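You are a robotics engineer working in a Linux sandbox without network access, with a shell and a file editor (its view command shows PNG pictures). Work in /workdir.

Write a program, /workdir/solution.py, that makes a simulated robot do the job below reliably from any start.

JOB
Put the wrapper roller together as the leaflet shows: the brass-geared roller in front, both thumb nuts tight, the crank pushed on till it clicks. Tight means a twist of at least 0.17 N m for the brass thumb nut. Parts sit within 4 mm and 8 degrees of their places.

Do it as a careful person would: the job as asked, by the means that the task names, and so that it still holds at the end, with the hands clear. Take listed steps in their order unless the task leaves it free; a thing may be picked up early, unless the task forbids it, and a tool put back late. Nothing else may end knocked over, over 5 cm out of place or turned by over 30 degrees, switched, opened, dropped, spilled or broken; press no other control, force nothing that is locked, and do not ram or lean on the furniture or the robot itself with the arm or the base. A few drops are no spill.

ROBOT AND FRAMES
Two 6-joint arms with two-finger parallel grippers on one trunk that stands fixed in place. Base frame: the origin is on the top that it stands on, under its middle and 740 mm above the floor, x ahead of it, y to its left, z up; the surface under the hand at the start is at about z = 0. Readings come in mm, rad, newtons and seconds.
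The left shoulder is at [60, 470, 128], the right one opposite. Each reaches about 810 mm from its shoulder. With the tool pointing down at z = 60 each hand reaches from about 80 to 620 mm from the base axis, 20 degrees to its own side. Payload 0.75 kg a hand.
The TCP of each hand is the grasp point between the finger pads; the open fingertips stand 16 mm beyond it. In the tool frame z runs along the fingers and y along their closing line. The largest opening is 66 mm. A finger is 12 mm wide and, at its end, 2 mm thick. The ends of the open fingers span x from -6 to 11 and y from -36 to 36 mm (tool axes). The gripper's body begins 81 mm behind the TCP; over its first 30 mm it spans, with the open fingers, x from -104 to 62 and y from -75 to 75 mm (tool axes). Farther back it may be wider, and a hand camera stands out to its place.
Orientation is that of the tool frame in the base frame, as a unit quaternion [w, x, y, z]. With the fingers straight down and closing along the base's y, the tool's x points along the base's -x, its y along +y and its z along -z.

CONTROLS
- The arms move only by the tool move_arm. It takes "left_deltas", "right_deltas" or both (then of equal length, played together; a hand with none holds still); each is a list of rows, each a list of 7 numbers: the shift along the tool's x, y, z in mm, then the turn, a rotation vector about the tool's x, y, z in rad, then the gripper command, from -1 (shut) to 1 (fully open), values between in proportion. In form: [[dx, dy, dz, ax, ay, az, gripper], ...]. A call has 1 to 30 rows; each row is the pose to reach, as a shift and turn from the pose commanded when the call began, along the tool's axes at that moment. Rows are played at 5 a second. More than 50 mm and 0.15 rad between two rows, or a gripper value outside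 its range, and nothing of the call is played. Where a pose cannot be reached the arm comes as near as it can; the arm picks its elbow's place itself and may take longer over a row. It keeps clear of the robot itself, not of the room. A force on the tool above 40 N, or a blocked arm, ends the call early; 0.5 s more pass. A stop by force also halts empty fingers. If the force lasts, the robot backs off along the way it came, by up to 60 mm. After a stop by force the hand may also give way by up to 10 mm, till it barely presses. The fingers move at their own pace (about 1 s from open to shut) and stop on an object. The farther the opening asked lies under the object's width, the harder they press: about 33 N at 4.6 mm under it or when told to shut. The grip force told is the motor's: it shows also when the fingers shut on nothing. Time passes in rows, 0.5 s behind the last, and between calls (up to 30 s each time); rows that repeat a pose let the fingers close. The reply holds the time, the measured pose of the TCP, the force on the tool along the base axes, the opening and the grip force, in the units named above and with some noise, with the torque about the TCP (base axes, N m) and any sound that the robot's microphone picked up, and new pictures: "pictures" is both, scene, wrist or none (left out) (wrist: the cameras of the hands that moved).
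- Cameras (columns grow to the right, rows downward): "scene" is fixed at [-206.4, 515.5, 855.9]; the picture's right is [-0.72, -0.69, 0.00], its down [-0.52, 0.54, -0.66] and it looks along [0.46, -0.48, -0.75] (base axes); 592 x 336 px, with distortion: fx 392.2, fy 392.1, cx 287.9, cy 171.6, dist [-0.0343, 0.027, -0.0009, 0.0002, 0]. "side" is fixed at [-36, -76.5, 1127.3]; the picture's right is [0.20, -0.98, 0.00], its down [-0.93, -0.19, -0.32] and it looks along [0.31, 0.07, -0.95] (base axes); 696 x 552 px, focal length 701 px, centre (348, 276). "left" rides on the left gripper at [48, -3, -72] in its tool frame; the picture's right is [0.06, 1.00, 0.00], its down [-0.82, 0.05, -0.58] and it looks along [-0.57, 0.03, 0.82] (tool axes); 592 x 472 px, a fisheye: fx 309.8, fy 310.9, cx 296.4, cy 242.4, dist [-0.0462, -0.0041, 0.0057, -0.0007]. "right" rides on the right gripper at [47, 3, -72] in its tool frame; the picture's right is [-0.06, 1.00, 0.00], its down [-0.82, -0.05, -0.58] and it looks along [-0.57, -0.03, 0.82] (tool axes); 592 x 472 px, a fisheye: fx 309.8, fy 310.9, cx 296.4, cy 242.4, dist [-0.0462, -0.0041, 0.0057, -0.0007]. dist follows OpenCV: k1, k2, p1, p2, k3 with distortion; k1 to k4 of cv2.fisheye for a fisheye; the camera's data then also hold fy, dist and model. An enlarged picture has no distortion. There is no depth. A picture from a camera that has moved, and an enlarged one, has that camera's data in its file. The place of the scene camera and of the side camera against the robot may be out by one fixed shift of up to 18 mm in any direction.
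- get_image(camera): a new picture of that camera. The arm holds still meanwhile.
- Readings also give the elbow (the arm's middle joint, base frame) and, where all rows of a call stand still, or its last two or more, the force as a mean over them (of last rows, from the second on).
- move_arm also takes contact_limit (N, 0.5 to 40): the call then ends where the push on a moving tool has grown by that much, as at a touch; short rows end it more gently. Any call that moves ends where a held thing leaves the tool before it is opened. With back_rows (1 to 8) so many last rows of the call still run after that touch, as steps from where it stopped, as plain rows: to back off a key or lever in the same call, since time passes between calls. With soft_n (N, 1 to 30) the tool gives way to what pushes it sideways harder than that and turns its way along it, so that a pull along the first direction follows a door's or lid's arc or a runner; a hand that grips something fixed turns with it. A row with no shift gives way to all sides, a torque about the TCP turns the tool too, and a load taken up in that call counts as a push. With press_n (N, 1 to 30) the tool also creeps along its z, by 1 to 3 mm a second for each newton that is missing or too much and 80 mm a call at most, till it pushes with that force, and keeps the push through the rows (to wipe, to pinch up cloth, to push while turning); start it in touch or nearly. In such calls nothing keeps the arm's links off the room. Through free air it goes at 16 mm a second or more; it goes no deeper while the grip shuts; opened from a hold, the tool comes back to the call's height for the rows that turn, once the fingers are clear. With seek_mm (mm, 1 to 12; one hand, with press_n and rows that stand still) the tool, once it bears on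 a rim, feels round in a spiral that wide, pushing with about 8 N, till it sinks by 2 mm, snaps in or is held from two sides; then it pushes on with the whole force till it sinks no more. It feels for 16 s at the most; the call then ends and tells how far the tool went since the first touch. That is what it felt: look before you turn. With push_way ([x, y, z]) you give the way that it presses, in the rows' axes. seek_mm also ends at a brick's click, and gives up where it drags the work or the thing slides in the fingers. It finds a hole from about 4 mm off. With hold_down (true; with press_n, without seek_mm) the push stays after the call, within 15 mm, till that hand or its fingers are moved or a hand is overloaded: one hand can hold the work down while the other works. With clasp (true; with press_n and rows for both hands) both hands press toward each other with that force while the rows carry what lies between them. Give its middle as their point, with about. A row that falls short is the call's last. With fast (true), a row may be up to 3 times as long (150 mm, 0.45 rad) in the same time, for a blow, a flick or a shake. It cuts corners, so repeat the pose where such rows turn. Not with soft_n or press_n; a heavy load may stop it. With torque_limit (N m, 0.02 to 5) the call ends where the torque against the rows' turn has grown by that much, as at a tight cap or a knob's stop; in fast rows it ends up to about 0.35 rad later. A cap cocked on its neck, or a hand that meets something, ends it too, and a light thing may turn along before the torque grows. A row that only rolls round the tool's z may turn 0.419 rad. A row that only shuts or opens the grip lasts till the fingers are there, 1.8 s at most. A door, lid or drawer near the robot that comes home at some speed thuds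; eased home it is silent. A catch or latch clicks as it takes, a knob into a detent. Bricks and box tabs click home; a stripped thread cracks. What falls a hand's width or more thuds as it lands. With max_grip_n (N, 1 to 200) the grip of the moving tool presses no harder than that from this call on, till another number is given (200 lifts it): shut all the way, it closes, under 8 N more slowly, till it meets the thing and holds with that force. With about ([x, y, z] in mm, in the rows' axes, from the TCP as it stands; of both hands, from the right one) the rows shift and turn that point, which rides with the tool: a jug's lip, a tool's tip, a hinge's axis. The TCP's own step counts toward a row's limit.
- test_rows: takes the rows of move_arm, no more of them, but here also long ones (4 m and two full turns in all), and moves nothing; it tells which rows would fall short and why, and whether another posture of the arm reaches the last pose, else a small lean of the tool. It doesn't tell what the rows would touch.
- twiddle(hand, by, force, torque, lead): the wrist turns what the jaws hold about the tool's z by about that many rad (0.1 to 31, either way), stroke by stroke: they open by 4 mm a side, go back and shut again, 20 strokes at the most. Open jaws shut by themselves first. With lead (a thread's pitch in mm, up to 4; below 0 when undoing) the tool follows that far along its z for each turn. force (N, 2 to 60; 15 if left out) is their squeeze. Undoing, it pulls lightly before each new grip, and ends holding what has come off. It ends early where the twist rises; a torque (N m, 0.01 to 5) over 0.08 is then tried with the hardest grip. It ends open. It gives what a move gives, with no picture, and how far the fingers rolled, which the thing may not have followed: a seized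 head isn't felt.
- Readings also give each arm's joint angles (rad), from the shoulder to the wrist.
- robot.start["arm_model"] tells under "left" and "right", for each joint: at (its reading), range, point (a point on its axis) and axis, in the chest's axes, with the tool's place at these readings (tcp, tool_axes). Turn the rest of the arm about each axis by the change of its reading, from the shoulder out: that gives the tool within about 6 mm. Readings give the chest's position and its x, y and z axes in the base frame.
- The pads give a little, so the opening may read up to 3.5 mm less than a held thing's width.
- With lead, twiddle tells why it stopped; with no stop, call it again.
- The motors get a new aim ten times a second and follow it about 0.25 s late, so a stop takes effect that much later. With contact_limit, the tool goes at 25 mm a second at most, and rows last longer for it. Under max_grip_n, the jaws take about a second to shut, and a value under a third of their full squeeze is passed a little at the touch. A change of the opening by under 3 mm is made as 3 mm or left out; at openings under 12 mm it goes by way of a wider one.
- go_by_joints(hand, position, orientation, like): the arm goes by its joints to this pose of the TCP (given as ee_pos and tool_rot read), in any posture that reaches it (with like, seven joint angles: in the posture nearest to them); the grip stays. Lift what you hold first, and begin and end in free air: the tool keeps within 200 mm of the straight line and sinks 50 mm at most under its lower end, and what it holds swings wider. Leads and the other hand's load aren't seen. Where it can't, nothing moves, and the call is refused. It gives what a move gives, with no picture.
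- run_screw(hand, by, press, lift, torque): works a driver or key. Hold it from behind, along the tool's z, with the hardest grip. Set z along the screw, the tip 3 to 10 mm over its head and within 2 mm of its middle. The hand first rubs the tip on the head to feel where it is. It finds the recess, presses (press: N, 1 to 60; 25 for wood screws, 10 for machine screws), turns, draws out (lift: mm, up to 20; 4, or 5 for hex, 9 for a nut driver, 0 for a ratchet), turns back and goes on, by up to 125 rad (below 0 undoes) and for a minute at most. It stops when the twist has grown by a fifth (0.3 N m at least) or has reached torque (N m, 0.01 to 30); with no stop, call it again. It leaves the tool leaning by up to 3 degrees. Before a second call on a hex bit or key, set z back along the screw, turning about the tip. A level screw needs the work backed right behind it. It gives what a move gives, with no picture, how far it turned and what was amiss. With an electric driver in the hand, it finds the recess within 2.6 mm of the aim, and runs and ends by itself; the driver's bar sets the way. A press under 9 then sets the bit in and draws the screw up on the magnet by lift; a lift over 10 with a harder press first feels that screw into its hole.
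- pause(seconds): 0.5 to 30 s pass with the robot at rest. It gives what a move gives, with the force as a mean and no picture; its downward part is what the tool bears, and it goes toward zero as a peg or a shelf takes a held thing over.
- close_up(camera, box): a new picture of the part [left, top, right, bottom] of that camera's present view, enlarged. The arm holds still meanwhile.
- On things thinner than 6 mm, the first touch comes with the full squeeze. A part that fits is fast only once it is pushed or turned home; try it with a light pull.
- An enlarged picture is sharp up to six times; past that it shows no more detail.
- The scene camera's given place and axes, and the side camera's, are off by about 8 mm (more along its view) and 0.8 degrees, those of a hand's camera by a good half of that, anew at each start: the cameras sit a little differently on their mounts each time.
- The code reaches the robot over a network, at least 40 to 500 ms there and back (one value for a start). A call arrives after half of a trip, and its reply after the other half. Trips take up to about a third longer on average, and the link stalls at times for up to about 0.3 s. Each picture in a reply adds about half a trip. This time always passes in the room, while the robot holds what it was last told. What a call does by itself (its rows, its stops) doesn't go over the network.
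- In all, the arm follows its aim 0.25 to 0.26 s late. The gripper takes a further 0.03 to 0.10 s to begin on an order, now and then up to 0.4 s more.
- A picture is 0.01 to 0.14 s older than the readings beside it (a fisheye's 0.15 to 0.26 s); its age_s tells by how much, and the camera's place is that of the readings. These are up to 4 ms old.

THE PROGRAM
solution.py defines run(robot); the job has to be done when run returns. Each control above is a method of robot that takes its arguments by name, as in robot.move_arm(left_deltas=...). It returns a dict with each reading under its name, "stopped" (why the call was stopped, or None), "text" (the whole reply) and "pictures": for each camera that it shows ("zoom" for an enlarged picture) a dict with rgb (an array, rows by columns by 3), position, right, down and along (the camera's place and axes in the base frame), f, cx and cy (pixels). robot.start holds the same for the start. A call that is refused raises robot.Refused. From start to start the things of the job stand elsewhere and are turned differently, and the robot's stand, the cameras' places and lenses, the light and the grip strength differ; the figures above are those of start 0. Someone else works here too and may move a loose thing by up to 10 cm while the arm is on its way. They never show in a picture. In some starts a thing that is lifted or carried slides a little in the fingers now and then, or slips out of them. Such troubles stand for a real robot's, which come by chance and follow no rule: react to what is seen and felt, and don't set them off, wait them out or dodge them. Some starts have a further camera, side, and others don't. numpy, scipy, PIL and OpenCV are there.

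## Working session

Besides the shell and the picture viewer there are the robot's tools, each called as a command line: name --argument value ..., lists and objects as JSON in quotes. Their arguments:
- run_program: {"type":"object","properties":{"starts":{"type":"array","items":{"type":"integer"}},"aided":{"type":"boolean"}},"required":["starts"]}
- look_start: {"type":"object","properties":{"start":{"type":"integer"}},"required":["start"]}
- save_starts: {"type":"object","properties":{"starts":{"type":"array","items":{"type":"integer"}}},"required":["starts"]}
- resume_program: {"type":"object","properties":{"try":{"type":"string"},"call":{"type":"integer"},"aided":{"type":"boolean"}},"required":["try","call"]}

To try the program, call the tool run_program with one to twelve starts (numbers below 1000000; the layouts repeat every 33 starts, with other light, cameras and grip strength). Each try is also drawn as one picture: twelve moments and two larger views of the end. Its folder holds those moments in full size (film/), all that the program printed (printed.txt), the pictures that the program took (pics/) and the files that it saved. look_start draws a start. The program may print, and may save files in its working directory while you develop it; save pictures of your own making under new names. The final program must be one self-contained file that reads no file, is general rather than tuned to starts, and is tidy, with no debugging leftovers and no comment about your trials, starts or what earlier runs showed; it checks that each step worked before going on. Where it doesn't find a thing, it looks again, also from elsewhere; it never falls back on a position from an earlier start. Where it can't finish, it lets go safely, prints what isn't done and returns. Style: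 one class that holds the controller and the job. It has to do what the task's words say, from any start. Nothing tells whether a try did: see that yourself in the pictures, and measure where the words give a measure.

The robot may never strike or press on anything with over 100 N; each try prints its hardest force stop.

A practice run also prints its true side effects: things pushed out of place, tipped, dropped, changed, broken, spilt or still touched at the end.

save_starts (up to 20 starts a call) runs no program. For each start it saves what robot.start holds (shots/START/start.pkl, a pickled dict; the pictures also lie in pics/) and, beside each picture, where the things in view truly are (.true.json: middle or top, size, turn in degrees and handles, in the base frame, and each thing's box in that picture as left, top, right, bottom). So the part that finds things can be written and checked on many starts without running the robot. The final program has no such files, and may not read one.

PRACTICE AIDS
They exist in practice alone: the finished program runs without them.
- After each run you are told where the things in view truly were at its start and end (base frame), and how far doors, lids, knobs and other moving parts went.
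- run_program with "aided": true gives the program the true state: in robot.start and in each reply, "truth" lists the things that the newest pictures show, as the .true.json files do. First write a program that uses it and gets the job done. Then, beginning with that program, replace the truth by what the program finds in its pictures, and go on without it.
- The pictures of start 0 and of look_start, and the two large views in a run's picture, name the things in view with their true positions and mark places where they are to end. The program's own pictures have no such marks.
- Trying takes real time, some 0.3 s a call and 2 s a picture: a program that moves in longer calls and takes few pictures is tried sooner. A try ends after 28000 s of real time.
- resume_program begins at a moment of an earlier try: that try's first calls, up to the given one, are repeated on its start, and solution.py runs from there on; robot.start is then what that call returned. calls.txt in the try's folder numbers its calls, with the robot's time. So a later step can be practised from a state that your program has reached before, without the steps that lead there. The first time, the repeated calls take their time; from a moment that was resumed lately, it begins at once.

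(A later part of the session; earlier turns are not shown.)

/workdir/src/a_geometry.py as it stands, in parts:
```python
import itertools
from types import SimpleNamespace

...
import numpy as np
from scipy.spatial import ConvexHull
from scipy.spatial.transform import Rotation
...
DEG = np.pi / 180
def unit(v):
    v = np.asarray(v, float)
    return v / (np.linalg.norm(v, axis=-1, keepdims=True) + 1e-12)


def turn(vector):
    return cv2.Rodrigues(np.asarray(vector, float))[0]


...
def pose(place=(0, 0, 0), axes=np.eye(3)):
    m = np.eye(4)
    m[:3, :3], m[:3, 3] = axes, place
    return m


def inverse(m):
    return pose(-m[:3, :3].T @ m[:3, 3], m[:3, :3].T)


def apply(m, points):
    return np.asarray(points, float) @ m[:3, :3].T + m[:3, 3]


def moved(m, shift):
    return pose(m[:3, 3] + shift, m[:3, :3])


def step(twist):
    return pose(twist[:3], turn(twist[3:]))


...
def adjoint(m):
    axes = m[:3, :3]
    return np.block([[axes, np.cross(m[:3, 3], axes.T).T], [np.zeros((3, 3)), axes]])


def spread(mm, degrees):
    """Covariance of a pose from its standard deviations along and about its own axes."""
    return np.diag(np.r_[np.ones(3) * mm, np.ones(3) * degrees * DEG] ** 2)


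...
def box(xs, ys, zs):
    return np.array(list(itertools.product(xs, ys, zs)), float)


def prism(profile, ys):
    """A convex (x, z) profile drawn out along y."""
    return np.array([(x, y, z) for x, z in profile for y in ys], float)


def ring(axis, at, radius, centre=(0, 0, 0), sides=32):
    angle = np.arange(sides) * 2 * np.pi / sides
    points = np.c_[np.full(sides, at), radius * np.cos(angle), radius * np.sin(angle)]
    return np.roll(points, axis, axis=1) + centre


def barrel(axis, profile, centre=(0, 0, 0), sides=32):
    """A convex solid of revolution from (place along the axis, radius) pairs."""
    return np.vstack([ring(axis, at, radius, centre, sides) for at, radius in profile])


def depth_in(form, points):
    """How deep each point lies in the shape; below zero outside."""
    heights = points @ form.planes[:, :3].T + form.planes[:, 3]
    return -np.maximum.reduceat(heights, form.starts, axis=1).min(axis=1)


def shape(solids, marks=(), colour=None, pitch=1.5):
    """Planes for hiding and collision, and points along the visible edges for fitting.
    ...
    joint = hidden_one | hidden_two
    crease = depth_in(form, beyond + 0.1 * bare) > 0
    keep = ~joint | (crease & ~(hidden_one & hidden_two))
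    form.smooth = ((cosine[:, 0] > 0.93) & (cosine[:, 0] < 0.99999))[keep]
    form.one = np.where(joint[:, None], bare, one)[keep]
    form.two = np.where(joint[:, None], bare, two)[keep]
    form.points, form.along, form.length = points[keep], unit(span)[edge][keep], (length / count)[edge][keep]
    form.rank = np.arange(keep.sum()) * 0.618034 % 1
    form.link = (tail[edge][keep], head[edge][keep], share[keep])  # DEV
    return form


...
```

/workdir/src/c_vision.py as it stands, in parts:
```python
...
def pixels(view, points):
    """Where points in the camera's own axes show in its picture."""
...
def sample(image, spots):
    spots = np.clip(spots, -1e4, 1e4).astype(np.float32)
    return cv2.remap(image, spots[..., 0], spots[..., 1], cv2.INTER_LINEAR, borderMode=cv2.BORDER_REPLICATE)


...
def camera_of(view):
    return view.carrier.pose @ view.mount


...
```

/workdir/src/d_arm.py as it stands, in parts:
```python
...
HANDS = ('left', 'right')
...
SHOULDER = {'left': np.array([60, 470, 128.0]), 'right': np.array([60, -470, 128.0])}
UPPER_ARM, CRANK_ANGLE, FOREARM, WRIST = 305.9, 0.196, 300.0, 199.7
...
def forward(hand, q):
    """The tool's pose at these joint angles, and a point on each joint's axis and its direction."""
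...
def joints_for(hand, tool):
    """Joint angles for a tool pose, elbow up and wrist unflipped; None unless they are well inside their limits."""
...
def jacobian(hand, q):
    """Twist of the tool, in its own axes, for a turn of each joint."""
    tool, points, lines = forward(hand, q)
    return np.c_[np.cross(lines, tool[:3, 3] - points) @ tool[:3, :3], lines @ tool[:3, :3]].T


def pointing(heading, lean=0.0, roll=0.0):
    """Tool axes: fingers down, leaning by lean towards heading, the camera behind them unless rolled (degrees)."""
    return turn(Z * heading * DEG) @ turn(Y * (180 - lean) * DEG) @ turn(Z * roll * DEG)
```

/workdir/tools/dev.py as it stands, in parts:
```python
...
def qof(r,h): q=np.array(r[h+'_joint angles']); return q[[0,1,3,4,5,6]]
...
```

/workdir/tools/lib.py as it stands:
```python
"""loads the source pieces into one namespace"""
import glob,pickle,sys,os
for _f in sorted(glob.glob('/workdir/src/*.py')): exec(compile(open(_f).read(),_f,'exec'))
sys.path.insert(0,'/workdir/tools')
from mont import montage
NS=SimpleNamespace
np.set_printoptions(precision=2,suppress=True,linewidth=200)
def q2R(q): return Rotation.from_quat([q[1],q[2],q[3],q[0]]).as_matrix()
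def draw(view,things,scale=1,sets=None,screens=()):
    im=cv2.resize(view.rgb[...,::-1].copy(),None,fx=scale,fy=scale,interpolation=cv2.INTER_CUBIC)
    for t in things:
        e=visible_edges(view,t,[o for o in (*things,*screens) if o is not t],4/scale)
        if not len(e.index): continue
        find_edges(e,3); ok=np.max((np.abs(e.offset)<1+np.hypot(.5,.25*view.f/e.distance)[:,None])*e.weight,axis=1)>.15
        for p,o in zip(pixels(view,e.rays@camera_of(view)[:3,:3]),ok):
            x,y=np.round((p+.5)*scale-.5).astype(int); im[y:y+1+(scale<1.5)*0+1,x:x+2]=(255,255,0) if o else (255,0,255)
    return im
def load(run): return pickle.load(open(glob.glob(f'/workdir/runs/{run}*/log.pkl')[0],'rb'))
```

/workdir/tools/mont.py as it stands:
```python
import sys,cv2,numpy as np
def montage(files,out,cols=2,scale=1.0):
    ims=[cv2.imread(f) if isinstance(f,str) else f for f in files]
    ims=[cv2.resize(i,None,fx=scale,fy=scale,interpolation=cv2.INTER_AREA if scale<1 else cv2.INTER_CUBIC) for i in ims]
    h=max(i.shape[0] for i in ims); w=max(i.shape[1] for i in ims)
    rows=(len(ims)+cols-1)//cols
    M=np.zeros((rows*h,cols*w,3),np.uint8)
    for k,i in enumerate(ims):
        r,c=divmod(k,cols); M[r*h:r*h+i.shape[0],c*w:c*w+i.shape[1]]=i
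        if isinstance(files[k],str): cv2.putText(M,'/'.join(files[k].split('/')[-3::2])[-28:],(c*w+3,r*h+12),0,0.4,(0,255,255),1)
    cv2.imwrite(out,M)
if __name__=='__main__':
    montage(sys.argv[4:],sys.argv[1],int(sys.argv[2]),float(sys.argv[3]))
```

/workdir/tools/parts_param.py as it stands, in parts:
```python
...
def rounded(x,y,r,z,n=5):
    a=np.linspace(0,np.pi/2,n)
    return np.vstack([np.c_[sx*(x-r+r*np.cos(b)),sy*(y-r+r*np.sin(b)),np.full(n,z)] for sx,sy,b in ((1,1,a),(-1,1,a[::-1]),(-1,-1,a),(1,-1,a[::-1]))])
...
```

View /workdir/v/a.png

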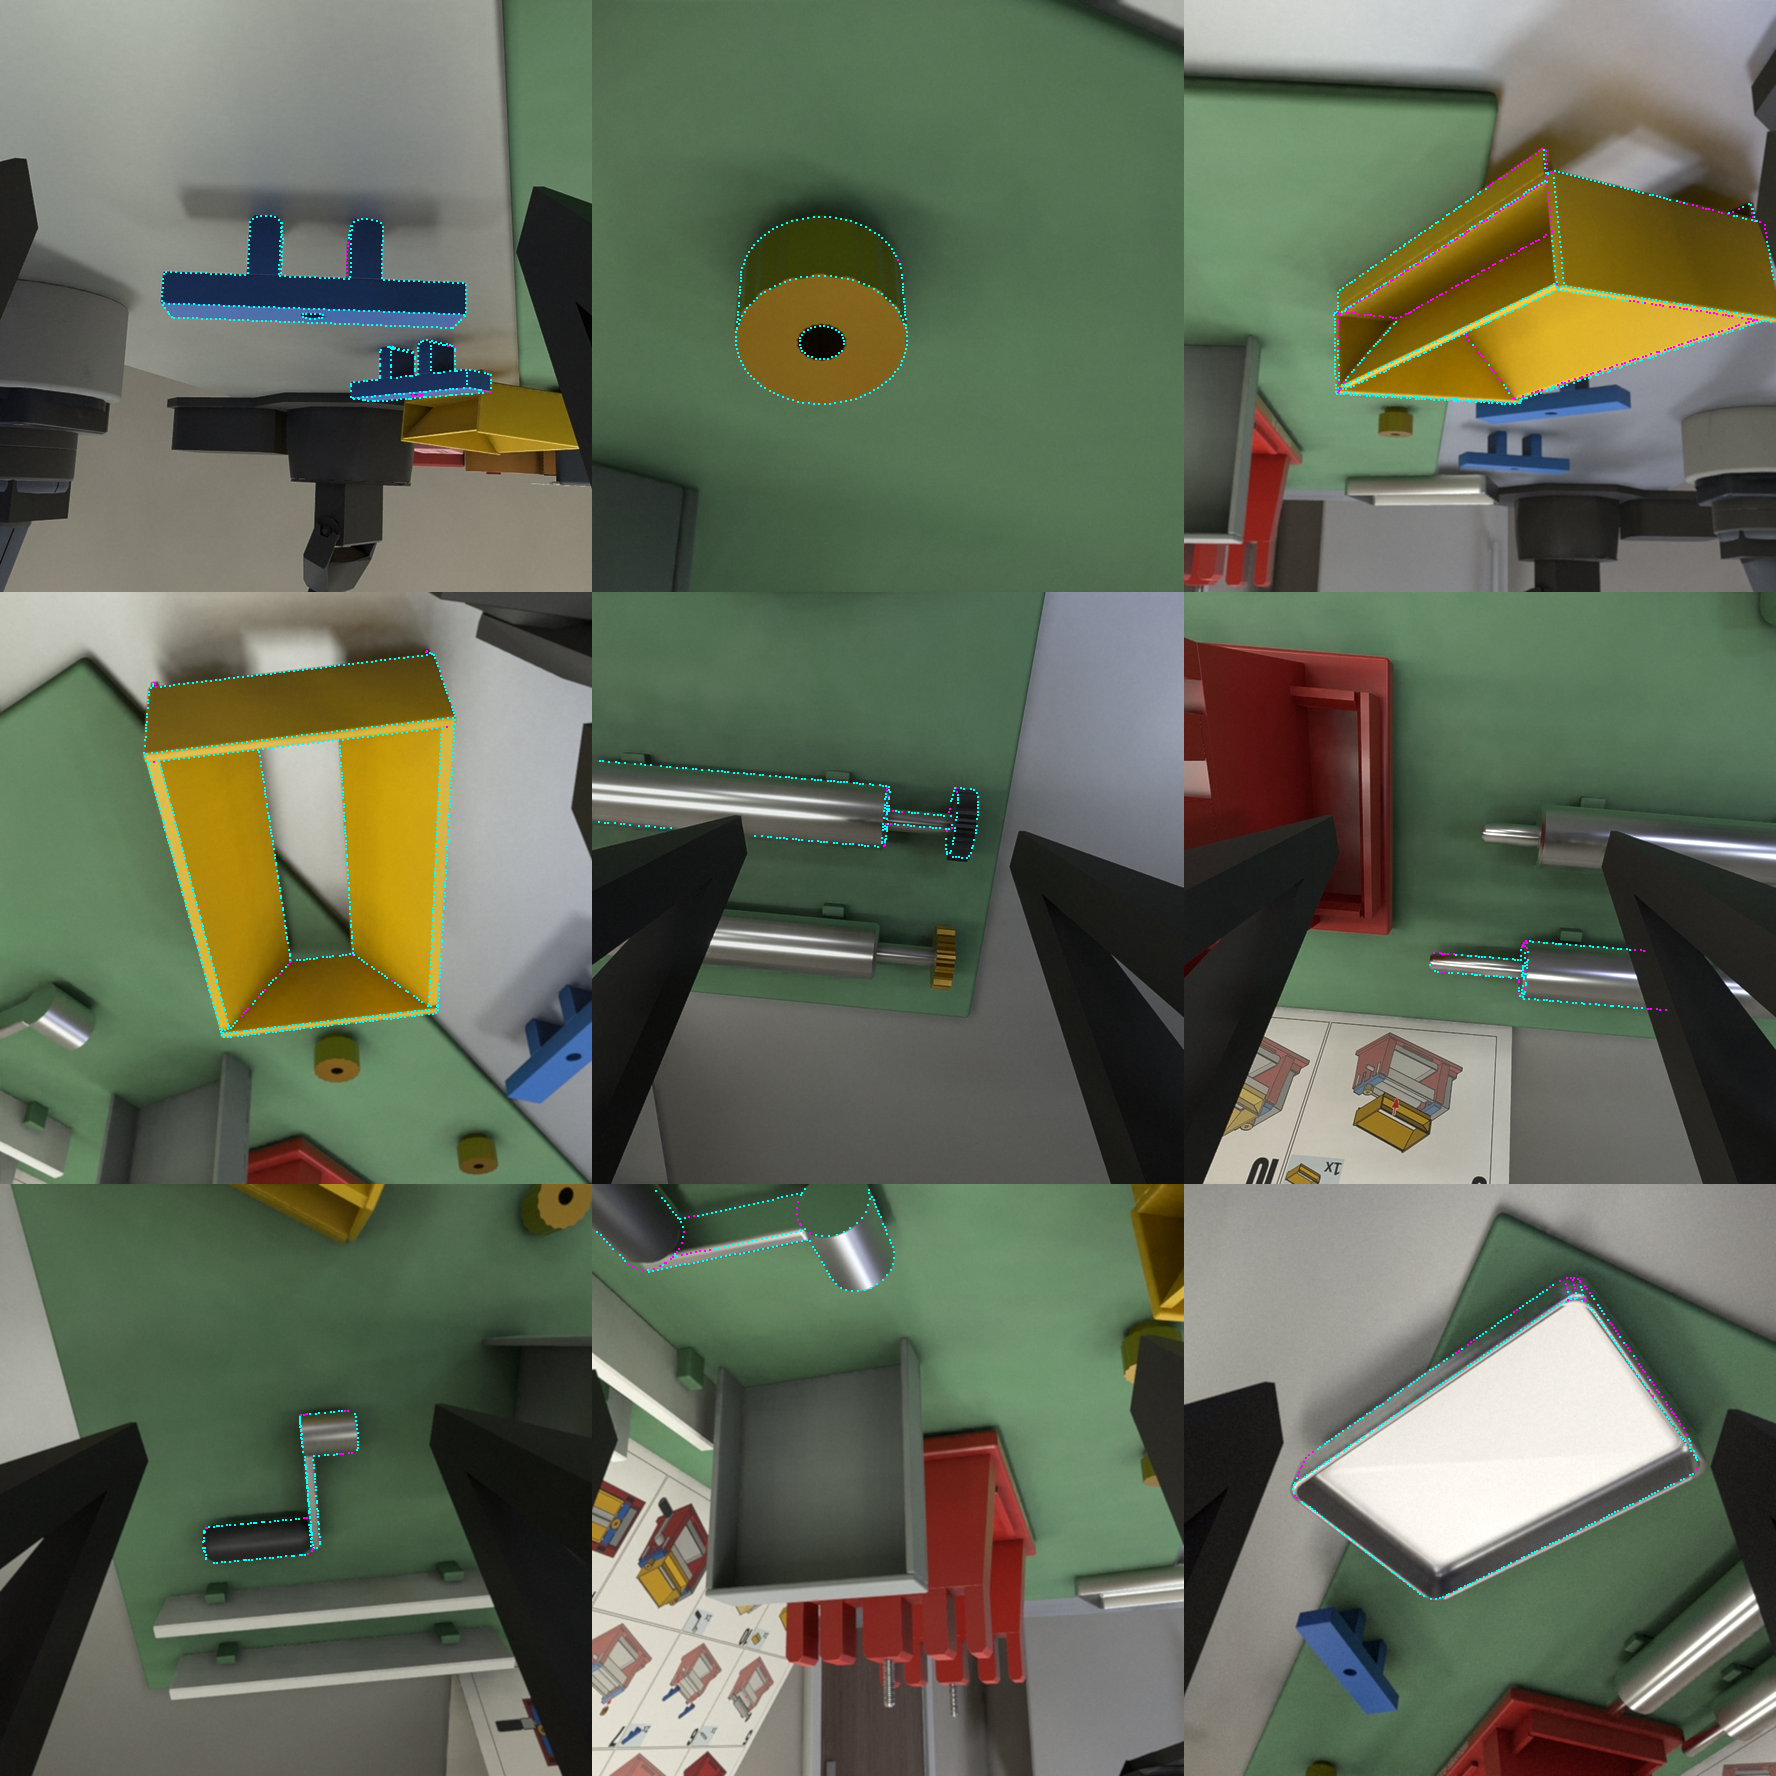

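```bash
cd /workdir
python3 - <<'E'
import sys; sys.path.insert(0,'tools')
from lib import *
from dev import qof
np.set_printoptions(precision=1,suppress=True,linewidth=200,formatter={'float':lambda x:'%6.1f'%x})
for run in ('010','011'):
    L=load(run); print(run,len(L)); prev=None
    for i,e in enumerate(L[:48 if run=='010' else 40]):
        for h in HANDS:
            qc=joints_for(h,e['cmd'][h]); q=qof(e['state'],h)
            if i and qc is not None and not np.allclose(e['cmd'][h],L[i-1]['cmd'][h]) or (i and h==prev and all(np.allclose(e['cmd'][k],L[i-1]['cmd'][k]) for k in HANDS)):
                q0=qof(L[i-1]['state'],h); prev=h
                if qc is not None: print(i,h[0],e['tag'][:6].ljust(6),'moved',(q-q0)*1e3,'e',(qc-q)*1e3)
E
cat runs/011_start4/solution.py | head -50
```

```text
010 67
1 r        moved [ 791.0  631.0 -296.0  -10.0 -507.0    6.0] e [  -3.6    4.1  -23.1   10.0    1.1   -9.0]
2 r        moved [   0.0    7.0  -11.0    1.0    3.0   -6.0] e [  -5.2   -0.2  -16.1    9.3   -0.6   -4.6]
3 r        moved [   0.0    4.0   -7.0    0.0    2.0   -1.0] e [  -6.8   -1.6  -13.0    9.6   -1.3   -5.2]
4 r        moved [   0.0    3.0   -7.0    0.0    3.0   -4.0] e [  -8.3   -1.9  -10.0    9.8   -3.0   -2.8]
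5 r        moved [  -4.0    2.0   -5.0    2.0    4.0   -1.0] e [  -5.9   -1.3   -9.0    8.1   -5.7   -3.4]
6 r        moved [  -1.0    9.0  -16.0    0.0    7.0   -4.0] e [  -8.0   -4.9   -1.0    8.7  -10.0   -2.6]
7 r        moved [  -4.0    5.0   -5.0    0.0    1.0   -3.0] e [  -7.1   -4.5   -4.1    9.2   -8.3   -2.7]
8 r        moved [   0.0    0.0   -2.0    0.0    0.0   -2.0] e [  -4.0   -9.9    6.0    8.7  -11.0    2.4]
9 r        moved [   0.0    0.0    0.0    0.0    0.0    0.0] e [  -0.9  -15.3   14.0    8.1  -13.7    5.6]
10 r        moved [   0.0    0.0    5.0    0.0   -5.0    0.0] e [   0.7  -17.9   13.0    7.8  -10.0    7.2]
11 r        moved [   0.0    0.0    4.0    0.0    0.0    0.0] e [   2.2  -20.6   13.0    7.6  -11.3    8.8]
12 r        moved [   0.0    0.0    3.0    0.0   -2.0    0.0] e [   3.8  -23.2   13.9    7.3  -10.6   10.4]
13 r        moved [   0.0    0.0    7.0    0.0   -3.0    2.0] e [   5.4  -25.9   10.9    7.0   -8.9   10.0]
14 r        moved [   4.0   -3.0    7.0    0.0   -2.0    3.0] e [   4.6  -28.1   11.6    6.4   -9.5   10.2]
15 r        moved [   0.0    0.0    2.0    0.0    0.0    0.0] e [   1.4  -22.9    1.9    7.0   -6.9    7.0]
16 r        moved [   0.0    0.0   -2.0    0.0    0.0    0.0] e [   3.0  -20.2   -0.1    6.7   -5.6    8.6]
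17 r        moved [   0.0    0.0    0.0    0.0    4.0    0.0] e [   4.6  -17.6   -4.0    6.4   -8.3   10.2]
18 r        moved [   0.0   -2.0    0.0    0.0    0.0    2.0] e [   6.1  -12.9   -8.0    6.2   -7.0    9.8]
19 r        moved [   1.0    0.0   -7.0    0.0    3.0    2.0] e [   6.7  -10.3   -5.0    5.9   -8.7    9.4]
20 r        moved [   4.0    0.0   -8.0    0.0    2.0    3.0] e [   5.8   -4.9   -5.0    5.3   -8.0    9.6]
21 r        moved [   3.0    5.0   -7.0    0.0    2.0    3.0] e [   5.9   -4.5   -6.1    4.8   -7.3    9.7]
22 r        moved [   0.0    0.0   -2.0    0.0    3.0    0.0] e [   2.8   -9.9    4.0    5.3  -13.0    6.6]
23 r        moved [   0.0    0.0    0.0    0.0   -3.0    0.0] e [  -0.3  -15.3   12.0    5.9  -12.7    3.4]
24 r        moved [   0.0    0.0    0.0    0.0    0.0    0.0] e [  -1.9  -17.9   16.0    6.2  -14.0    1.8]
25 r        moved [   0.0    0.0    0.0    0.0    0.0    0.0] e [  -3.4  -20.6   20.0    6.4  -15.3    0.2]
26 r        moved [   0.0    0.0    5.0    0.0   -4.0    0.0] e [  -5.0  -23.2   18.9    6.7  -12.6   -1.4]
27 r        moved [   0.0    0.0    4.0    0.0    0.0   -1.0] e [  -6.6  -25.9   18.9    7.0  -13.9   -2.0]
28 r        moved [  -5.0    0.0   10.0    0.0   -5.0   -4.0] e [  -4.8  -31.1   16.6    7.6  -11.5   -1.2]
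29 r        moved [   0.0   -2.0    0.0    0.0    2.0    0.0] e [  -1.6  -23.9    8.9    7.0  -10.9    2.0]
30 r        moved [   0.0    0.0    0.0    0.0    0.0    0.0] e [  -1.6  -23.9    5.5    7.0   -7.6    2.0]
31 r        moved [   0.0    0.0    0.0    0.0    7.0    0.0] e [  -1.6  -23.8    2.2    7.0  -11.3    2.0]
32 r        moved [   0.0    0.0   -5.0    0.0    5.0    0.0] e [  -1.6  -23.8    3.8    7.0  -12.9    2.0]
33 r        moved [   0.0    0.0   -2.0    0.0    2.0    0.0] e [  -1.6  -23.8    2.4    7.0  -11.6    2.0]
34 r        moved [   0.0    0.0   -2.0    0.0    3.0    0.0] e [  -1.6  -23.6   -2.5    7.0   -7.8    2.0]
35 r        moved [   0.0    0.0   -7.0    0.0    7.0    0.0] e [  -1.6  -23.5   -2.4    7.0   -8.1    2.0]
36 r        moved [   0.0    0.0    0.0    0.0   -5.0    0.0] e [  -1.6  -23.6    4.5    7.0   -9.8    2.0]
37 r        moved [   0.0   -1.0    0.0    0.0   -5.0    0.0] e [  -1.6  -22.8   11.4    7.0  -11.6    2.0]
38 r        moved [   0.0    0.0    0.0    0.0    0.0    0.0] e [  -1.6  -22.8   14.8    7.0  -14.9    2.0]
39 r        moved [   0.0    0.0    4.0    0.0   -7.0    0.0] e [  -1.6  -22.8   14.2    7.0  -11.3    2.0]
40 r        moved [   0.0    0.0    9.0    0.0   -6.0    0.0] e [  -1.6  -22.9    8.5    7.0   -8.6    2.0]
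41 r        moved [   0.0    0.0    0.0    0.0   -1.0    0.0] e [  -1.6  -22.9   11.9    7.0  -10.9    2.0]
42 r        moved [   0.0    0.0    5.0    0.0   -7.0    0.0] e [  -1.6  -22.8   13.5    7.0  -10.6    2.0]
43 r        moved [   0.0    0.0    0.0    0.0    3.0    0.0] e [  -1.6  -22.9    6.9    7.0   -6.9    2.0]
44 r        moved [   0.0   -2.0    0.0    0.0    0.0   -1.0] e [  -1.6  -20.9    6.9    7.0   -6.9    3.0]
45 r        moved [-120.0 -477.0  576.0   -2.0   63.0  -27.0] e [   2.6  -15.7   16.4    9.0   -9.1    1.5]
46 r        moved [  -2.0  142.0  326.0   -1.0 -480.0    0.0] e [   4.6    6.8    9.1   10.0  -12.2    1.5]
47 r        moved [   0.0   52.0   28.0   -2.0  -80.0    4.0] e [   4.6   -2.9   10.1   12.0   -3.6   -2.5]
011 109
1 r joints moved [ 252.0   80.0   84.0    2.0 -174.0   69.0] e [   3.7   -0.2   -3.0   -2.0   -2.3    7.1]
2 r        moved [ 532.0  551.0 -368.0    0.0 -335.0  -67.0] e [   3.4    4.1  -35.1   -2.0    3.1   -5.0]
3 r        moved [   0.0    4.0   -4.0    0.0    0.0   -2.0] e [   3.4    0.1  -31.1   -2.0    3.1   -3.0]
4 r        moved [   0.0    0.0   -3.0    1.0    0.0   -1.0] e [   3.4    0.1  -28.1   -3.0    3.1   -2.0]
5 r        moved [   0.0    0.0    0.0    0.0    0.0    0.0] e [   3.4    0.1  -28.1   -3.0    3.1   -2.0]
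6 r        moved [   0.0    2.0   -2.0    0.0    0.0    0.0] e [   3.4   -1.9  -26.1   -3.0    3.1   -2.0]
7 r        moved [   3.0    0.0    0.0    0.0    0.0   -2.0] e [  10.4   -1.9  -26.1   -3.0    3.1   -0.0]
8 r        moved [  11.0    5.0   -7.0    0.0    2.0    0.0] e [   9.4   -6.9  -19.1   -3.0    1.1    0.0]
9 r        moved [  12.0    0.0    0.0    0.0   -2.0    0.0] e [   7.4   -6.9  -19.1   -3.0    3.1   -0.0]
10 r        moved [  11.0    0.0   -2.0    0.0    2.0    0.0] e [   6.4   -6.9  -17.1   -3.0    1.1   -0.0]
11 r        moved [   0.0    3.0   -3.0    0.0    6.0    0.0] e [  -3.6   -9.9  -14.1   -3.0   -4.9   -0.0]
12 r        moved [  -4.0    0.0   -2.0    0.0    0.0    0.0] e [  -4.6   -9.9  -12.1   -3.0   -4.9   -0.0]
13 r        moved [  -5.0    0.0    0.0    0.0    0.0    0.0] e [  -4.6   -9.9  -12.1   -3.0   -4.9   -0.0]
14 r        moved [  -5.0    2.0    0.0    0.0   -1.0   -2.0] e [  -4.6  -11.9  -12.1   -3.0   -3.9    2.0]
15 r        moved [  -6.0    0.0    0.0    0.0    0.0    0.0] e [  -3.6  -11.9  -12.1   -3.0   -3.9    2.0]
16 r        moved [ -12.0    0.0   -2.0    0.0    0.0    0.0] e [  -1.6  -11.9  -10.1   -3.0   -3.9    2.0]
17 r        moved [  -5.0    0.0    0.0   -3.0   -2.0    0.0] e [  -6.6  -11.9  -10.1    0.0   -1.9    2.0]
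18 r        moved [ -12.0    0.0    0.0    0.0   -3.0    0.0] e [  -4.6  -11.9  -10.1    0.0    1.1    2.0]
19 r        moved [   0.0    0.0    2.0    0.0    3.0    0.0] e [   5.4  -11.9  -12.1   -0.0   -1.9    2.0]
20 r        moved [   1.0    0.0   -2.0    0.0    0.0    0.0] e [   9.4  -11.9  -10.1    0.0   -1.9    2.0]
21 r        moved [   9.0    0.0    0.0    0.0    0.0    0.0] e [   5.4  -11.9  -10.1    0.0   -1.9    2.0]
22 r        moved [   4.0    0.0    0.0    0.0   -2.0    0.0] e [   6.4  -11.9  -10.1    0.0    0.1    2.0]
23 r        moved [   5.0    0.0    0.0    0.0    0.0    0.0] e [   6.4  -11.9  -10.1    0.0    0.1    2.0]
24 r        moved [   0.0    4.0    0.0    0.0    0.0    0.0] e [  -3.6   -5.9  -10.1   -0.0    0.1    2.0]
25 r        moved [   0.0   10.0    0.0    0.0    2.0    0.0] e [  -3.6   -5.9  -10.1    0.0   -1.9    2.0]
26 r        moved [   0.0   12.0    0.0    2.0    0.0    0.0] e [  -3.6   -7.9  -10.1   -2.0   -1.9    2.0]
27 r        moved [   0.0   14.0   -3.0    0.0    3.0    0.0] e [  -3.6  -11.9   -7.1   -2.0   -4.9    2.0]
28 r        moved [   0.0    0.0   -2.0    0.0    0.0    0.0] e [  -3.6  -21.9   -5.1   -2.0   -4.9    2.0]
29 r        moved [   0.0    0.0    0.0    0.0    2.0    0.0] e [  -3.6  -26.9   -5.1   -2.0   -6.9    2.0]
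30 r        moved [   0.0    0.0   -2.0    0.0   -2.0    0.0] e [  -3.6  -31.9   -3.1   -2.0   -4.9    2.0]
31 r        moved [  -2.0   -1.0    0.0    0.0    2.0    0.0] e [  -1.6  -35.9   -3.1   -2.0   -6.9    2.0]
32 r        moved [   0.0   -4.0    0.0    1.0   -3.0    0.0] e [  -1.6  -36.9   -3.1   -3.0   -3.9    2.0]
33 r        moved [   0.0   -9.0    0.0   -5.0    0.0    0.0] e [  -1.6  -37.9   -3.1    2.0   -3.9    2.0]
34 r        moved [   0.0  -12.0    0.0    2.0    3.0    0.0] e [  -1.6  -35.9   -3.1   -0.0   -6.9    2.0]
35 r        moved [   0.0  -12.0    0.0    0.0    0.0    0.0] e [  -1.6  -33.9   -3.1   -0.0   -6.9    2.0]
36 r        moved [   0.0    0.0    0.0    0.0   -5.0    0.0] e [  -1.6  -23.9   -3.1   -0.0   -1.9    2.0]
37 r        moved [   0.0    0.0    0.0    2.0   -3.0    0.0] e [  -1.6  -18.9   -3.1   -2.0    1.1    2.0]
38 r        moved [   0.0    0.0    0.0    0.0    1.0    0.0] e [  -1.6  -13.9   -3.1   -2.0    0.1    2.0]
39 r        moved [   0.0    3.0    2.0    0.0    5.0    0.0] e [  -1.6  -11.9   -5.1   -2.0   -4.9    2.0]
import sys; sys.path.insert(0,'/workdir/tools')
from dev import *
import lib
def run(robot):
    d=Dev(robot); h='right'; f=open('out.txt','w')
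    def P(*a): print(*a,file=f)
    np.set_printoptions(precision=1,suppress=True,linewidth=200)
    def q():
        a=qof(d.last,h); J=lib.jacobian(h,a); e=lib.twist_of(inv(lib.forward(h,a)[0])@d.pose(h))
        return a+np.linalg.solve(J[:3].T@J[:3]/.1**2+np.eye(6)/.0006**2,J[:3].T@e[:3]/.1**2)
    try:
        G=T((330,-400,280),lib.pointing(10,0,0)); r=d.joints(h,G,like=r0 if (r0:=None) else None); P('joints',r['time_s'],(lib.joints_for(h,G)-q())*1000,r[h+'_ft_force'])
        G=T((400,-130,200),lib.pointing(45,10,0)); d.jgoto(h,G,grip=-1,hold=0); q0=lib.joints_for(h,G)
        for k in range(4):
            P('hold',(q0-q())*1000,d.last[h+'_ft_force']); d.goto(h,G.copy(),hold=2*k)
        for j in range(6):
            L=[]
            for k in (10,20,30,40,30,25,20,15,10,0,-10,-20,-10,-5,0,5,10):
                qc=q0.copy(); qc[j]+=k/1000; d.goto(h,lib.forward(h,qc)[0]); L.append((k,round((q()-q0)[j]*1000,1)))
            P(j,' '.join(f'{a}:{b}' for a,b in L),'|',(q()-qc)*1000)
    finally: d.save()
```

```bash
cd /workdir && python3 - <<'E'
import sys; sys.path.insert(0,'tools')
from lib import *
from params import start_pics
# orthophoto of the posts from the close pictures
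C=pickle.load(open('/tmp/cases.pkl','rb'))
ims=[]
for key,(x0,x1,y0,y1),z in ((('006','crank'),(440,545,-400,-180),22),(('006','frameL'),(390,520,190,400),22),(('006','pan'),(390,520,190,400),22)):
    for run,tag,vs,car in C:
        if (run,tag)==key:
            v=vs[1] if tag!='pan' else vs[0]; s=4
            gx,gy=np.meshgrid(np.arange(x0,x1,1/s),np.arange(y0,y1,1/s),indexing='ij')
            P=np.stack([gx,gy,np.full_like(gx,z)],-1)
            im=sample(v.rgb,pixels(v,apply(inverse(camera_of(v)),P)))[...,::-1].copy()
            im=np.clip(im*1.6,0,255).astype(np.uint8)
            for x in range(x0,x1,10): cv2.putText(im,str(x),(0,(x-x0)*s+4),0,.35,(0,255,255),1); im[(x-x0)*s,30::6]=(0,0,255)
            for y in range(y0,y1,10): cv2.putText(im,str(y),((y-y0)*s-10,20),0,.35,(0,255,255),1); im[::6,(y-y0)*s]=(0,0,255)
            ims.append(im)
montage(ims[:2],'v/a.png',2,1)
E
```

```text
(no output)
```

View /workdir/v/a.png

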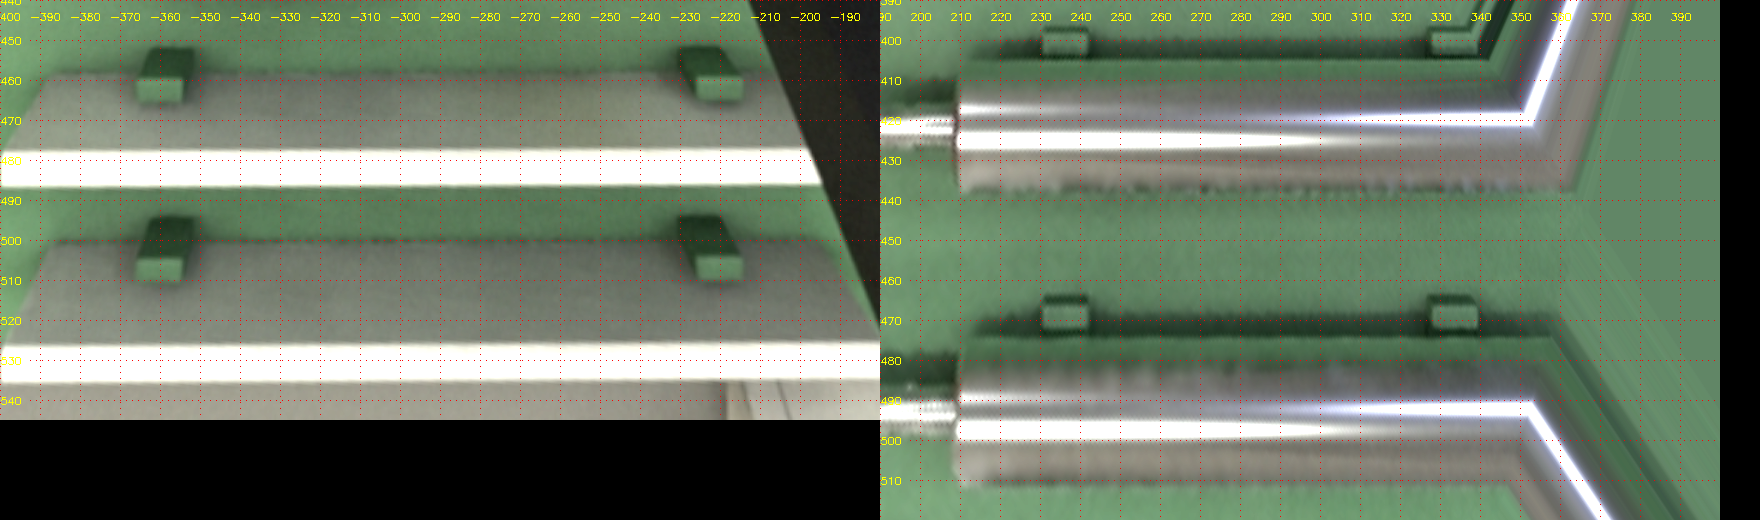

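```bash
cd /workdir && python3 - <<'E'
import re
s=open('src/a_geometry.py').read()
s=s.replace('''def depth_in(form, points):''','''def rounded(x, y, radius, z):
    """Corners of a level rectangle with rounded corners."""
    angle = np.concatenate([np.linspace(k, k + 1, 5) for k in range(4)]) * np.pi / 2
    centres = np.repeat([(1, 1), (-1, 1), (-1, -1), (1, -1)], 5, axis=0) * (x - radius, y - radius)
    return np.c_[centres + radius * np.c_[np.cos(angle), np.sin(angle)], np.full(20, z)]


def depth_in(form, points):''')
s=s.replace('''    form.link =''','''    form.probes = np.vstack([solid_corners, form.points[form.rank * 4 < form.length]])
    form.centre, form.radius = (form.low + form.high) / 2, np.linalg.norm(form.high - form.low) / 2
    form.link =''')
s+='''

def clearance(bodies, others, enough=20.0):
    """The least gap between two lists of (shape, pose) pairs, counted up to enough; below zero where they overlap."""
    least = enough
    for (form, place), (other, there) in itertools.product(bodies, others):
        if np.linalg.norm(apply(place, form.centre) - apply(there, other.centre)) > form.radius + other.radius + least:
            continue
        seen = inverse(there) @ place
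        for source, solid, shift in ((form, other, seen), (other, form, inverse(seen))):
            points = apply(shift, source.probes)
            points = points[np.all((points > solid.low - least) & (points < solid.high + least), axis=1)]
            if len(points):
                least = min(least, -depth_in(solid, points).max())
        if least < 0:
            break
    return least


def lowest(form, place):
    return apply(place, form.corners)[:, 2].min()
'''
s=s.replace('import itertools\n','import functools\nimport itertools\n')
open('src/a_geometry.py','w').write(s)
E
cat > src/b_parts.py <<'E'


# ---------------------------------------------------------------- the frame, the board and the hand (mm)

BOARD_TOP, FRAME_FLOOR, CHEEK_TOP, STUD_TOP = 8.0, 18.0, 121.0, 146.0
STUD_Y, ROLLER_X, ROLLER_Z, BAR_X = 90.0, 15.6, 96.0, 38.1
FINGER_TIP, PAD_X, WIDEST = 16.0, 3.0, 66.0
BOTH = (1, -1)


def frame_solids():
    solids = [box((-65, 65), (-110, 138), (BOARD_TOP, FRAME_FLOOR)), box((-49, 49), (129, 134.3), (FRAME_FLOOR, 33.7))]
    for s in BOTH:
        ys = (s * 78.1, s * 102.1)
        solids.append(prism([(-60, FRAME_FLOOR), (60, FRAME_FLOOR), (52.1, 88), (-52.1, 88)], ys))
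        for a, b in ((-52.1, -42.7), (-33.5, -21.1), (-10.2, 10.2), (21.1, 33.5), (42.7, 52.1)):
            solids.append(prism([(a, 88), (b, 88), (b, CHEEK_TOP - 3.3), (b - 1.8, CHEEK_TOP), (a + 1.8, CHEEK_TOP),
                                 (a, CHEEK_TOP - 3.3)], ys))
        solids += [box((t * 10.2, t * 21.1), ys, (88, 91)) for t in BOTH]
        solids.append(box((s * 52, s * 56.5), (-50, 50), (FRAME_FLOOR, 22.5)))
        solids.append(box((s * 43.2, s * 47.8), (102.1, 130), (FRAME_FLOOR, 30.3)))
    return solids


def holder_solids():
    """The pairs of low posts on the board that keep bars and rollers."""
    rows = [(x, -290, 70, 5, 22) for x in (55, 100)] + [(x, 285, 50, 16, 18) for x in (5, 75)]
    return [box((x + s * near, x + s * (near + 6)), (y + t * apart - 6, y + t * apart + 6), (BOARD_TOP, top))
            for x, y, apart, near, top in rows for s in BOTH for t in BOTH]


def finger_solids(side):
    """The tapering end of a finger, then the rest of it."""
    neck = box((-19.1, 18.85), (4.15, 24), (-36,))
    solids = [np.vstack([box((-1.3, 8.7), (-0.6, 0.6), (FINGER_TIP,)), neck]),
              barrel(1, [(4.5, 13), (27, 13)], (16, 0, -47), 12),
              np.vstack([neck, box((-28, 20), (6, 28), (-60,)), box((-20, 20), (7, 28), (-76,))])]
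    return [solid * (1, side, 1) for solid in solids]


def finger_place(side, gap):
    return pose((0, side * (gap / 2 - 0.5), 0))


FRAME = shape(frame_solids(), colour='red')
STUDS = shape([barrel(2, [(CHEEK_TOP, 3), (STUD_TOP, 3)], (0, s * STUD_Y, 0), 20) for s in BOTH])
BOARD = shape([box((-185, 125), (-420, 420), (0, BOARD_TOP))], colour='green', pitch=3)
HOLDERS = shape(holder_solids(), pitch=4)
LEAFLET = shape([prism([(123, 0), (330, 0), (240, 270), (205, 270)], (-230, 290))], pitch=15)
FINGER_ENDS = {side: shape(finger_solids(side)[:1], colour='dark', pitch=0.7) for side in BOTH}
FINGER_ROOTS = {side: shape(finger_solids(side)[1:], pitch=4) for side in BOTH}
PALM = shape([box((-20, 20), (-75, 75), (-104, -75)), box((40, 64), (-25, 25), (-95, -70)),
              box((0, 62), (-25, 25), (-115, -85)), box((-108, 0), (-22, 22), (-146, -102)),
              box((-35, 35), (-35, 35), (-225, -100))], pitch=8)


def hand_bodies(tool, gap):
    fingers = [(forms[side], tool @ finger_place(side, gap)) for forms in (FINGER_ENDS, FINGER_ROOTS) for side in BOTH]
    return fingers + [(PALM, tool)]


# ---------------------------------------------------------------- the parts, each in the axes it has when assembled

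HALF_TURNS = [pose(axes=turn(axis * np.pi)) for axis in (0 * Z, Z, X, Y)]


def grasps(point, closing, toward, depth, width, leans, cost=0.0):
    """Tool poses on a part: the fingertips go depth beyond point, leaning by so many degrees about the closing line."""
    found = []
    for lean, side in itertools.product(leans, BOTH):
        z, y = turn(unit(closing) * lean * DEG) @ unit(toward), side * unit(closing)
        x = np.cross(y, z)
        tip = point + unit(toward) * (depth - 5 * abs(np.sin(lean * DEG)))
        found.append(SimpleNamespace(tool=pose(tip - FINGER_TIP * z - PAD_X * x, np.c_[x, y, z]), width=width,
                                     cost=cost + abs(lean) / 40))
    return found


def fan(most, stride=15):
    return np.arange(-most, most + 1, stride)


def kind(name, form, holds, goals, alike, tumbles=(), entry=25.0, drop=0.0, spin=None, tints=(), way=-Z):
    """A sort of part.

    alike are the turns that leave it as it was, spin is the axis of a round one, and tumbles are the turns by which it
    may lie otherwise than upright. It goes to its goal along way for entry mm and is let go drop mm short of it."""
    holds = [SimpleNamespace(tool=flip @ hold.tool, width=hold.width, cost=hold.cost) for hold in holds for flip in alike]
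    rests = [pose(axes=turn(np.asarray(tumble) * DEG)) for tumble in tumbles]
    rests = [moved(rest, -Z * lowest(form, rest)) for rest in rests]
    return SimpleNamespace(name=name, form=form, holds=holds, goals=[pose(goal) for goal in goals], alike=alike,
                           rests=rests, entry=entry, drop=drop, spin=spin, tints=tints, way=way)


def pan_kind():
    form = shape([np.vstack([rounded(49.5, 75.5, 7, 19.3), rounded(48.5, 74.5, 7, 0)])])
    holds = [hold for y in (0, 15, -15, 30, -30) for hold in grasps((49, y, 20), X, -Z, 13.5, 2, fan(30, 10), abs(y) / 40)]
    return kind('pan', form, holds, [(0, 0, FRAME_FLOOR)], HALF_TURNS[:2], [0 * X], entry=112,
                tints=[('pale', box((-35, 0, 35), (-60, -20, 20, 60), (12,)))])


def bar_kind():
    form = shape([box((-4, 4), (-102, 102), (-15, 15))], colour='pale')
    holds = [hold for y in (0, 20, -20, 40, -40) for hold in grasps((0, y, 15), X, -Z, 19, 8, fan(45), abs(y) / 60)]
    holds += [hold for y in (0, 45, -45, 75, -75) for hold in grasps((4, y, 0), Z, -X, 7, 30, fan(20, 20), 1)]
    return kind('bar', form, holds, [(BAR_X, -1.2, 103), (-BAR_X, -1.2, 103)], HALF_TURNS, [0 * X, 90 * Y], entry=42)


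def roller_kind(name, end, x, gear_colour):
    form = shape([barrel(1, [(-75.5, 14), (-74.5, 15), (74.5, 15), (75.5, 14)]), barrel(1, [(end, 5), (-75.5, 5)], sides=24),
                  barrel(1, [(75.5, 5), (106, 5)], sides=24), barrel(1, [(106, 16), (115, 16)])])
    holds = [hold for y in (5, 20, -10) for hold in grasps((0, y, 0), X, -Z, 5.5, 30, fan(40, 10), abs(y - 5) / 30)]
    return kind(name, form, holds, [(x, 0, ROLLER_Z)], HALF_TURNS[:1], [0 * X], entry=55, drop=22, spin=Y,
                tints=[('pale', box((-4, 4), (-60, -20, 20, 60), (13,))), (gear_colour, box((-8, 0, 8), (110.5,), (13,)))])


def block_kind():
    legs = [prism([(s * 10.9, 19.2), (s * 20.5, 19.2), (s * 20.5, 1.5), (s * 18.5, 0), (s * 12.9, 0), (s * 10.9, 1.5)],
                  (-10, 10)) for s in BOTH]
    form = shape([box((-46, 46), (-10, 10), (19.2, 29))] + legs, [(ring(2, 29, 3.7, sides=16), Z)], 'blue')
    holds = [hold for x in (0, 15, -15) for hold in grasps((x, 0, 29), Y, -Z, 9, 20, fan(30), abs(x) / 60)]
    holds += [hold for x in (34, -34) for hold in grasps((x, 10, 24.1), Z, -Y, 15, 10, fan(30), 1)]
    return kind('block', form, holds, [(0, s * STUD_Y, CHEEK_TOP - 19.2) for s in BOTH], HALF_TURNS[:2],
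                [0 * X, 90 * X, 180 * X], entry=32)


def nut_kind():
    form = shape([barrel(2, [(5, 11.6), (18, 11.6)]), barrel(2, [(0, 7.6), (5, 7.6)])],
                 [(ring(2, 18, 3.1, sides=16), Z)], pitch=1)
    holds = grasps((0, 0, 18), X, -Z, 14, 23, (0,))[:1]
    for hold in holds:
        hold.tool[:2, 3] = 0
    holds += grasps((0, 0, 11), X, -Z, 7, 23, (20, -20, 45, -45, 70, -70), 2)[::2]
    return kind('nut', form, holds, [(0, s * STUD_Y, CHEEK_TOP + 9.8) for s in BOTH],
                [pose(axes=turn(Z * k * 30 * DEG)) for k in range(12)], [0 * X, 90 * X, 180 * X], entry=24, drop=15, spin=Z,
                tints=[('yellow', ring(2, 18, 7, sides=8))])


def guard_kind():
    form = shape([box((-42, 42), (10, 12), (0, 100)), box((-40, 40), (-12, 10), (98, 100))]
                 + [box((s * 40, s * 42), (-12, 10), (0, 100)) for s in BOTH], colour='pale')
    holds = [hold for x in (38, -38) for hold in grasps((x, 0, 100), Y, -Z, 9, 24, fan(45))]
    holds += [hold for s in BOTH for hold in grasps((s * 41, -12, 50), X, Y, 16, 2, fan(60), 2)]
    return kind('guard', form, holds, [(0, 115.5, FRAME_FLOOR)], HALF_TURNS[:1], [0 * X, -90 * X, 90 * X], entry=105, drop=12)


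def hopper_kind():
    solids = []
    for s in BOTH:
        solids += [box((-47, 47), (s * 73.3, s * 76.5), (8.6, 44)), box((s * 44, s * 47), (-73, 73), (0, 10)),
                   prism([(s * 14.3, 8.6), (s * 17.8, 8.6), (s * 47, 42.4), (s * 43.2, 42.4)], (-73.3, 73.3))]
    slope = unit((29, 0, 33.8))
    holds = [hold for y in (0, 20, -20)
             for hold in grasps((45.1, y, 42.4), np.cross(slope, Y), -slope, 20, 3, fan(45), abs(y) / 40)]
    return kind('hopper', shape(solids, colour='yellow'), holds, [(0, 0, 109.4)], HALF_TURNS[:2], [0 * X, 180 * Y], entry=50)


def crank_kind():
    form = shape([barrel(1, [(-27, 11), (0, 11)]), box((-6.5, 6.5), (-26.7, -22.5), (-61.5, -8)),
                  barrel(1, [(-85, 9), (-84, 10), (-27.7, 10), (-26.7, 9)], (0, 0, -57))])
    holds = [hold for s in BOTH for hold in grasps((0, -10, 0), Z, s * X, 7, 22, fan(30))]
    return kind('crank', form, holds, [(-ROLLER_X, -104, ROLLER_Z)], HALF_TURNS[:1], [-90 * Y, 90 * Y], entry=32, way=Y,
                tints=[('dark', box((-8, 8), (-75, -55, -35), (-60, -54))), ('pale', box((-10, 10), (-20, -8), (0,)))])


PAN, BAR, BLOCK, NUT, GUARD, HOPPER, CRANK = (make() for make in (pan_kind, bar_kind, block_kind, nut_kind, guard_kind,
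                                                                  hopper_kind, crank_kind))
IDLER, DRIVE = roller_kind('idler', -101.5, ROLLER_X, 'dark'), roller_kind('drive roller', -123.5, -ROLLER_X, 'yellow')
LEAFLET_ORDER = (PAN, BAR, IDLER, DRIVE, BLOCK, NUT, GUARD, HOPPER, CRANK)
E
cat >> src/d_arm.py <<'E'


def along_z(start, way):
    way = unit(way)
    side = unit(np.cross(way, (0.6, 0.8, 0.0123)))
    return pose(start, np.c_[side, np.cross(way, side), way])


UPPER_LINK = shape([barrel(2, [(40, 50), (UPPER_ARM + 35, 50)], sides=8)], pitch=12)
FORE_LINK = shape([barrel(2, [(-30, 36), (FOREARM, 36)], sides=8)], pitch=12)
ARM_FOOT = shape([barrel(2, [(0, 112), (22, 112)], sides=8), barrel(2, [(22, 80), (175, 80)], sides=8)], pitch=12)
POLE = shape([barrel(2, [(0, 62), (25, 62)], sides=8), box((-30, 30), (-30, 30), (25, 900))], pitch=12)
FIXTURES = [(POLE, pose())] + [(ARM_FOOT, pose(SHOULDER[hand] * (1, 1, 0))) for hand in HANDS]


def link_bodies(hand, q):
    shoulder, _, elbow, wrist = forward(hand, q)[1][:4]
    return [(UPPER_LINK, along_z(shoulder, elbow - shoulder)), (FORE_LINK, along_z(elbow, wrist - elbow))]


# How the true tool pose differs from the readings: offsets of the six joints, of the tool, of the arm's foot,
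# and a rest that holds only near the present posture.
JOINTS, TOOL, FOOT, LOCAL = (slice(k, k + 6) for k in range(0, 24, 6))
LOCAL_DOUBT = spread(0.9, 0.25)
FIRST_DOUBT = block_diag(np.diag((np.array([1, 1.5, 2, 3, 3, 3]) * DEG) ** 2), spread(1.5, 0.5), spread(3, 0.5), LOCAL_DOUBT)

# How far, in rad, the command leads a joint that moves forward or backward against its friction, and the bounds on that.
FIRST_LEAD = np.array([[5, 0, 8, 5, 2, 6], [-5, -26, -6, -4, -7, -4]]) / 1000
LEAST_LEAD = np.array([[0, -25, -15, -4, -14, -4], [-16, -55, -45, -16, -22, -16]]) / 1000
MOST_LEAD = np.array([[16, 18, 28, 16, 16, 16], [0, -5, 8, 4, 8, 4]]) / 1000


def foot_shift(arm):
    return pose(SHOULDER[arm.hand]) @ step(arm.error[FOOT]) @ pose(-SHOULDER[arm.hand])


def true_tool(arm, q):
    """Where the tool is thought to be when the joints read q."""
    return foot_shift(arm) @ forward(arm.hand, q + arm.error[JOINTS])[0] @ step(arm.error[TOOL] + arm.error[LOCAL])


def readings_for(arm, tool):
    """What the joints read when the tool truly is at this pose; None out of reach."""
    q = joints_for(arm.hand, inverse(foot_shift(arm)) @ tool @ inverse(step(arm.error[TOOL] + arm.error[LOCAL])))
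    return None if q is None else q - arm.error[JOINTS]


def error_slopes(arm, q):
    """Twist of the true tool, in its own axes, for each of the arm's errors."""
    foot = adjoint(inverse(true_tool(arm, q)) @ pose(SHOULDER[arm.hand]))
    return np.hstack([jacobian(arm.hand, q + arm.error[JOINTS]), np.eye(6), foot, np.eye(6)])
E
sed -i 's/^from scipy.spatial import ConvexHull/from scipy.linalg import block_diag\nfrom scipy.spatial import ConvexHull/' src/a_geometry.py
time python3 -c "
import sys; sys.path.insert(0,'tools')
from lib import *
for k in LEAFLET_ORDER: print(k.name,len(k.holds),len(k.form.points),len(k.form.probes),len(k.form.planes))
print([len(f.probes) for f,_ in hand_bodies(pose(),20)],len(FRAME.probes),len(FRAME.planes),len(LEAFLET.probes))
import time; t=time.time()
for i in range(100): c=clearance(hand_bodies(pose((0,0,60),pointing(0)),20),[(FRAME,pose()),(STUDS,pose()),(BOARD,pose())])
print(c,time.time()-t)
"
```

```text
pan 140 910 380 22
bar 400 644 252 6
idler 54 4792 2087 184
drive roller 54 5152 2217 184
block 100 600 261 22
nut 84 784 334 68
guard 64 985 401 24
hopper 84 2584 1013 36
crank 20 2191 1033 138
[100, 100, 229, 229, 369] 2040 152 256
11.852140000000006 0.2081317901611328
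real	0m1.229s
user	0m1.074s
sys	0m0.088s
```

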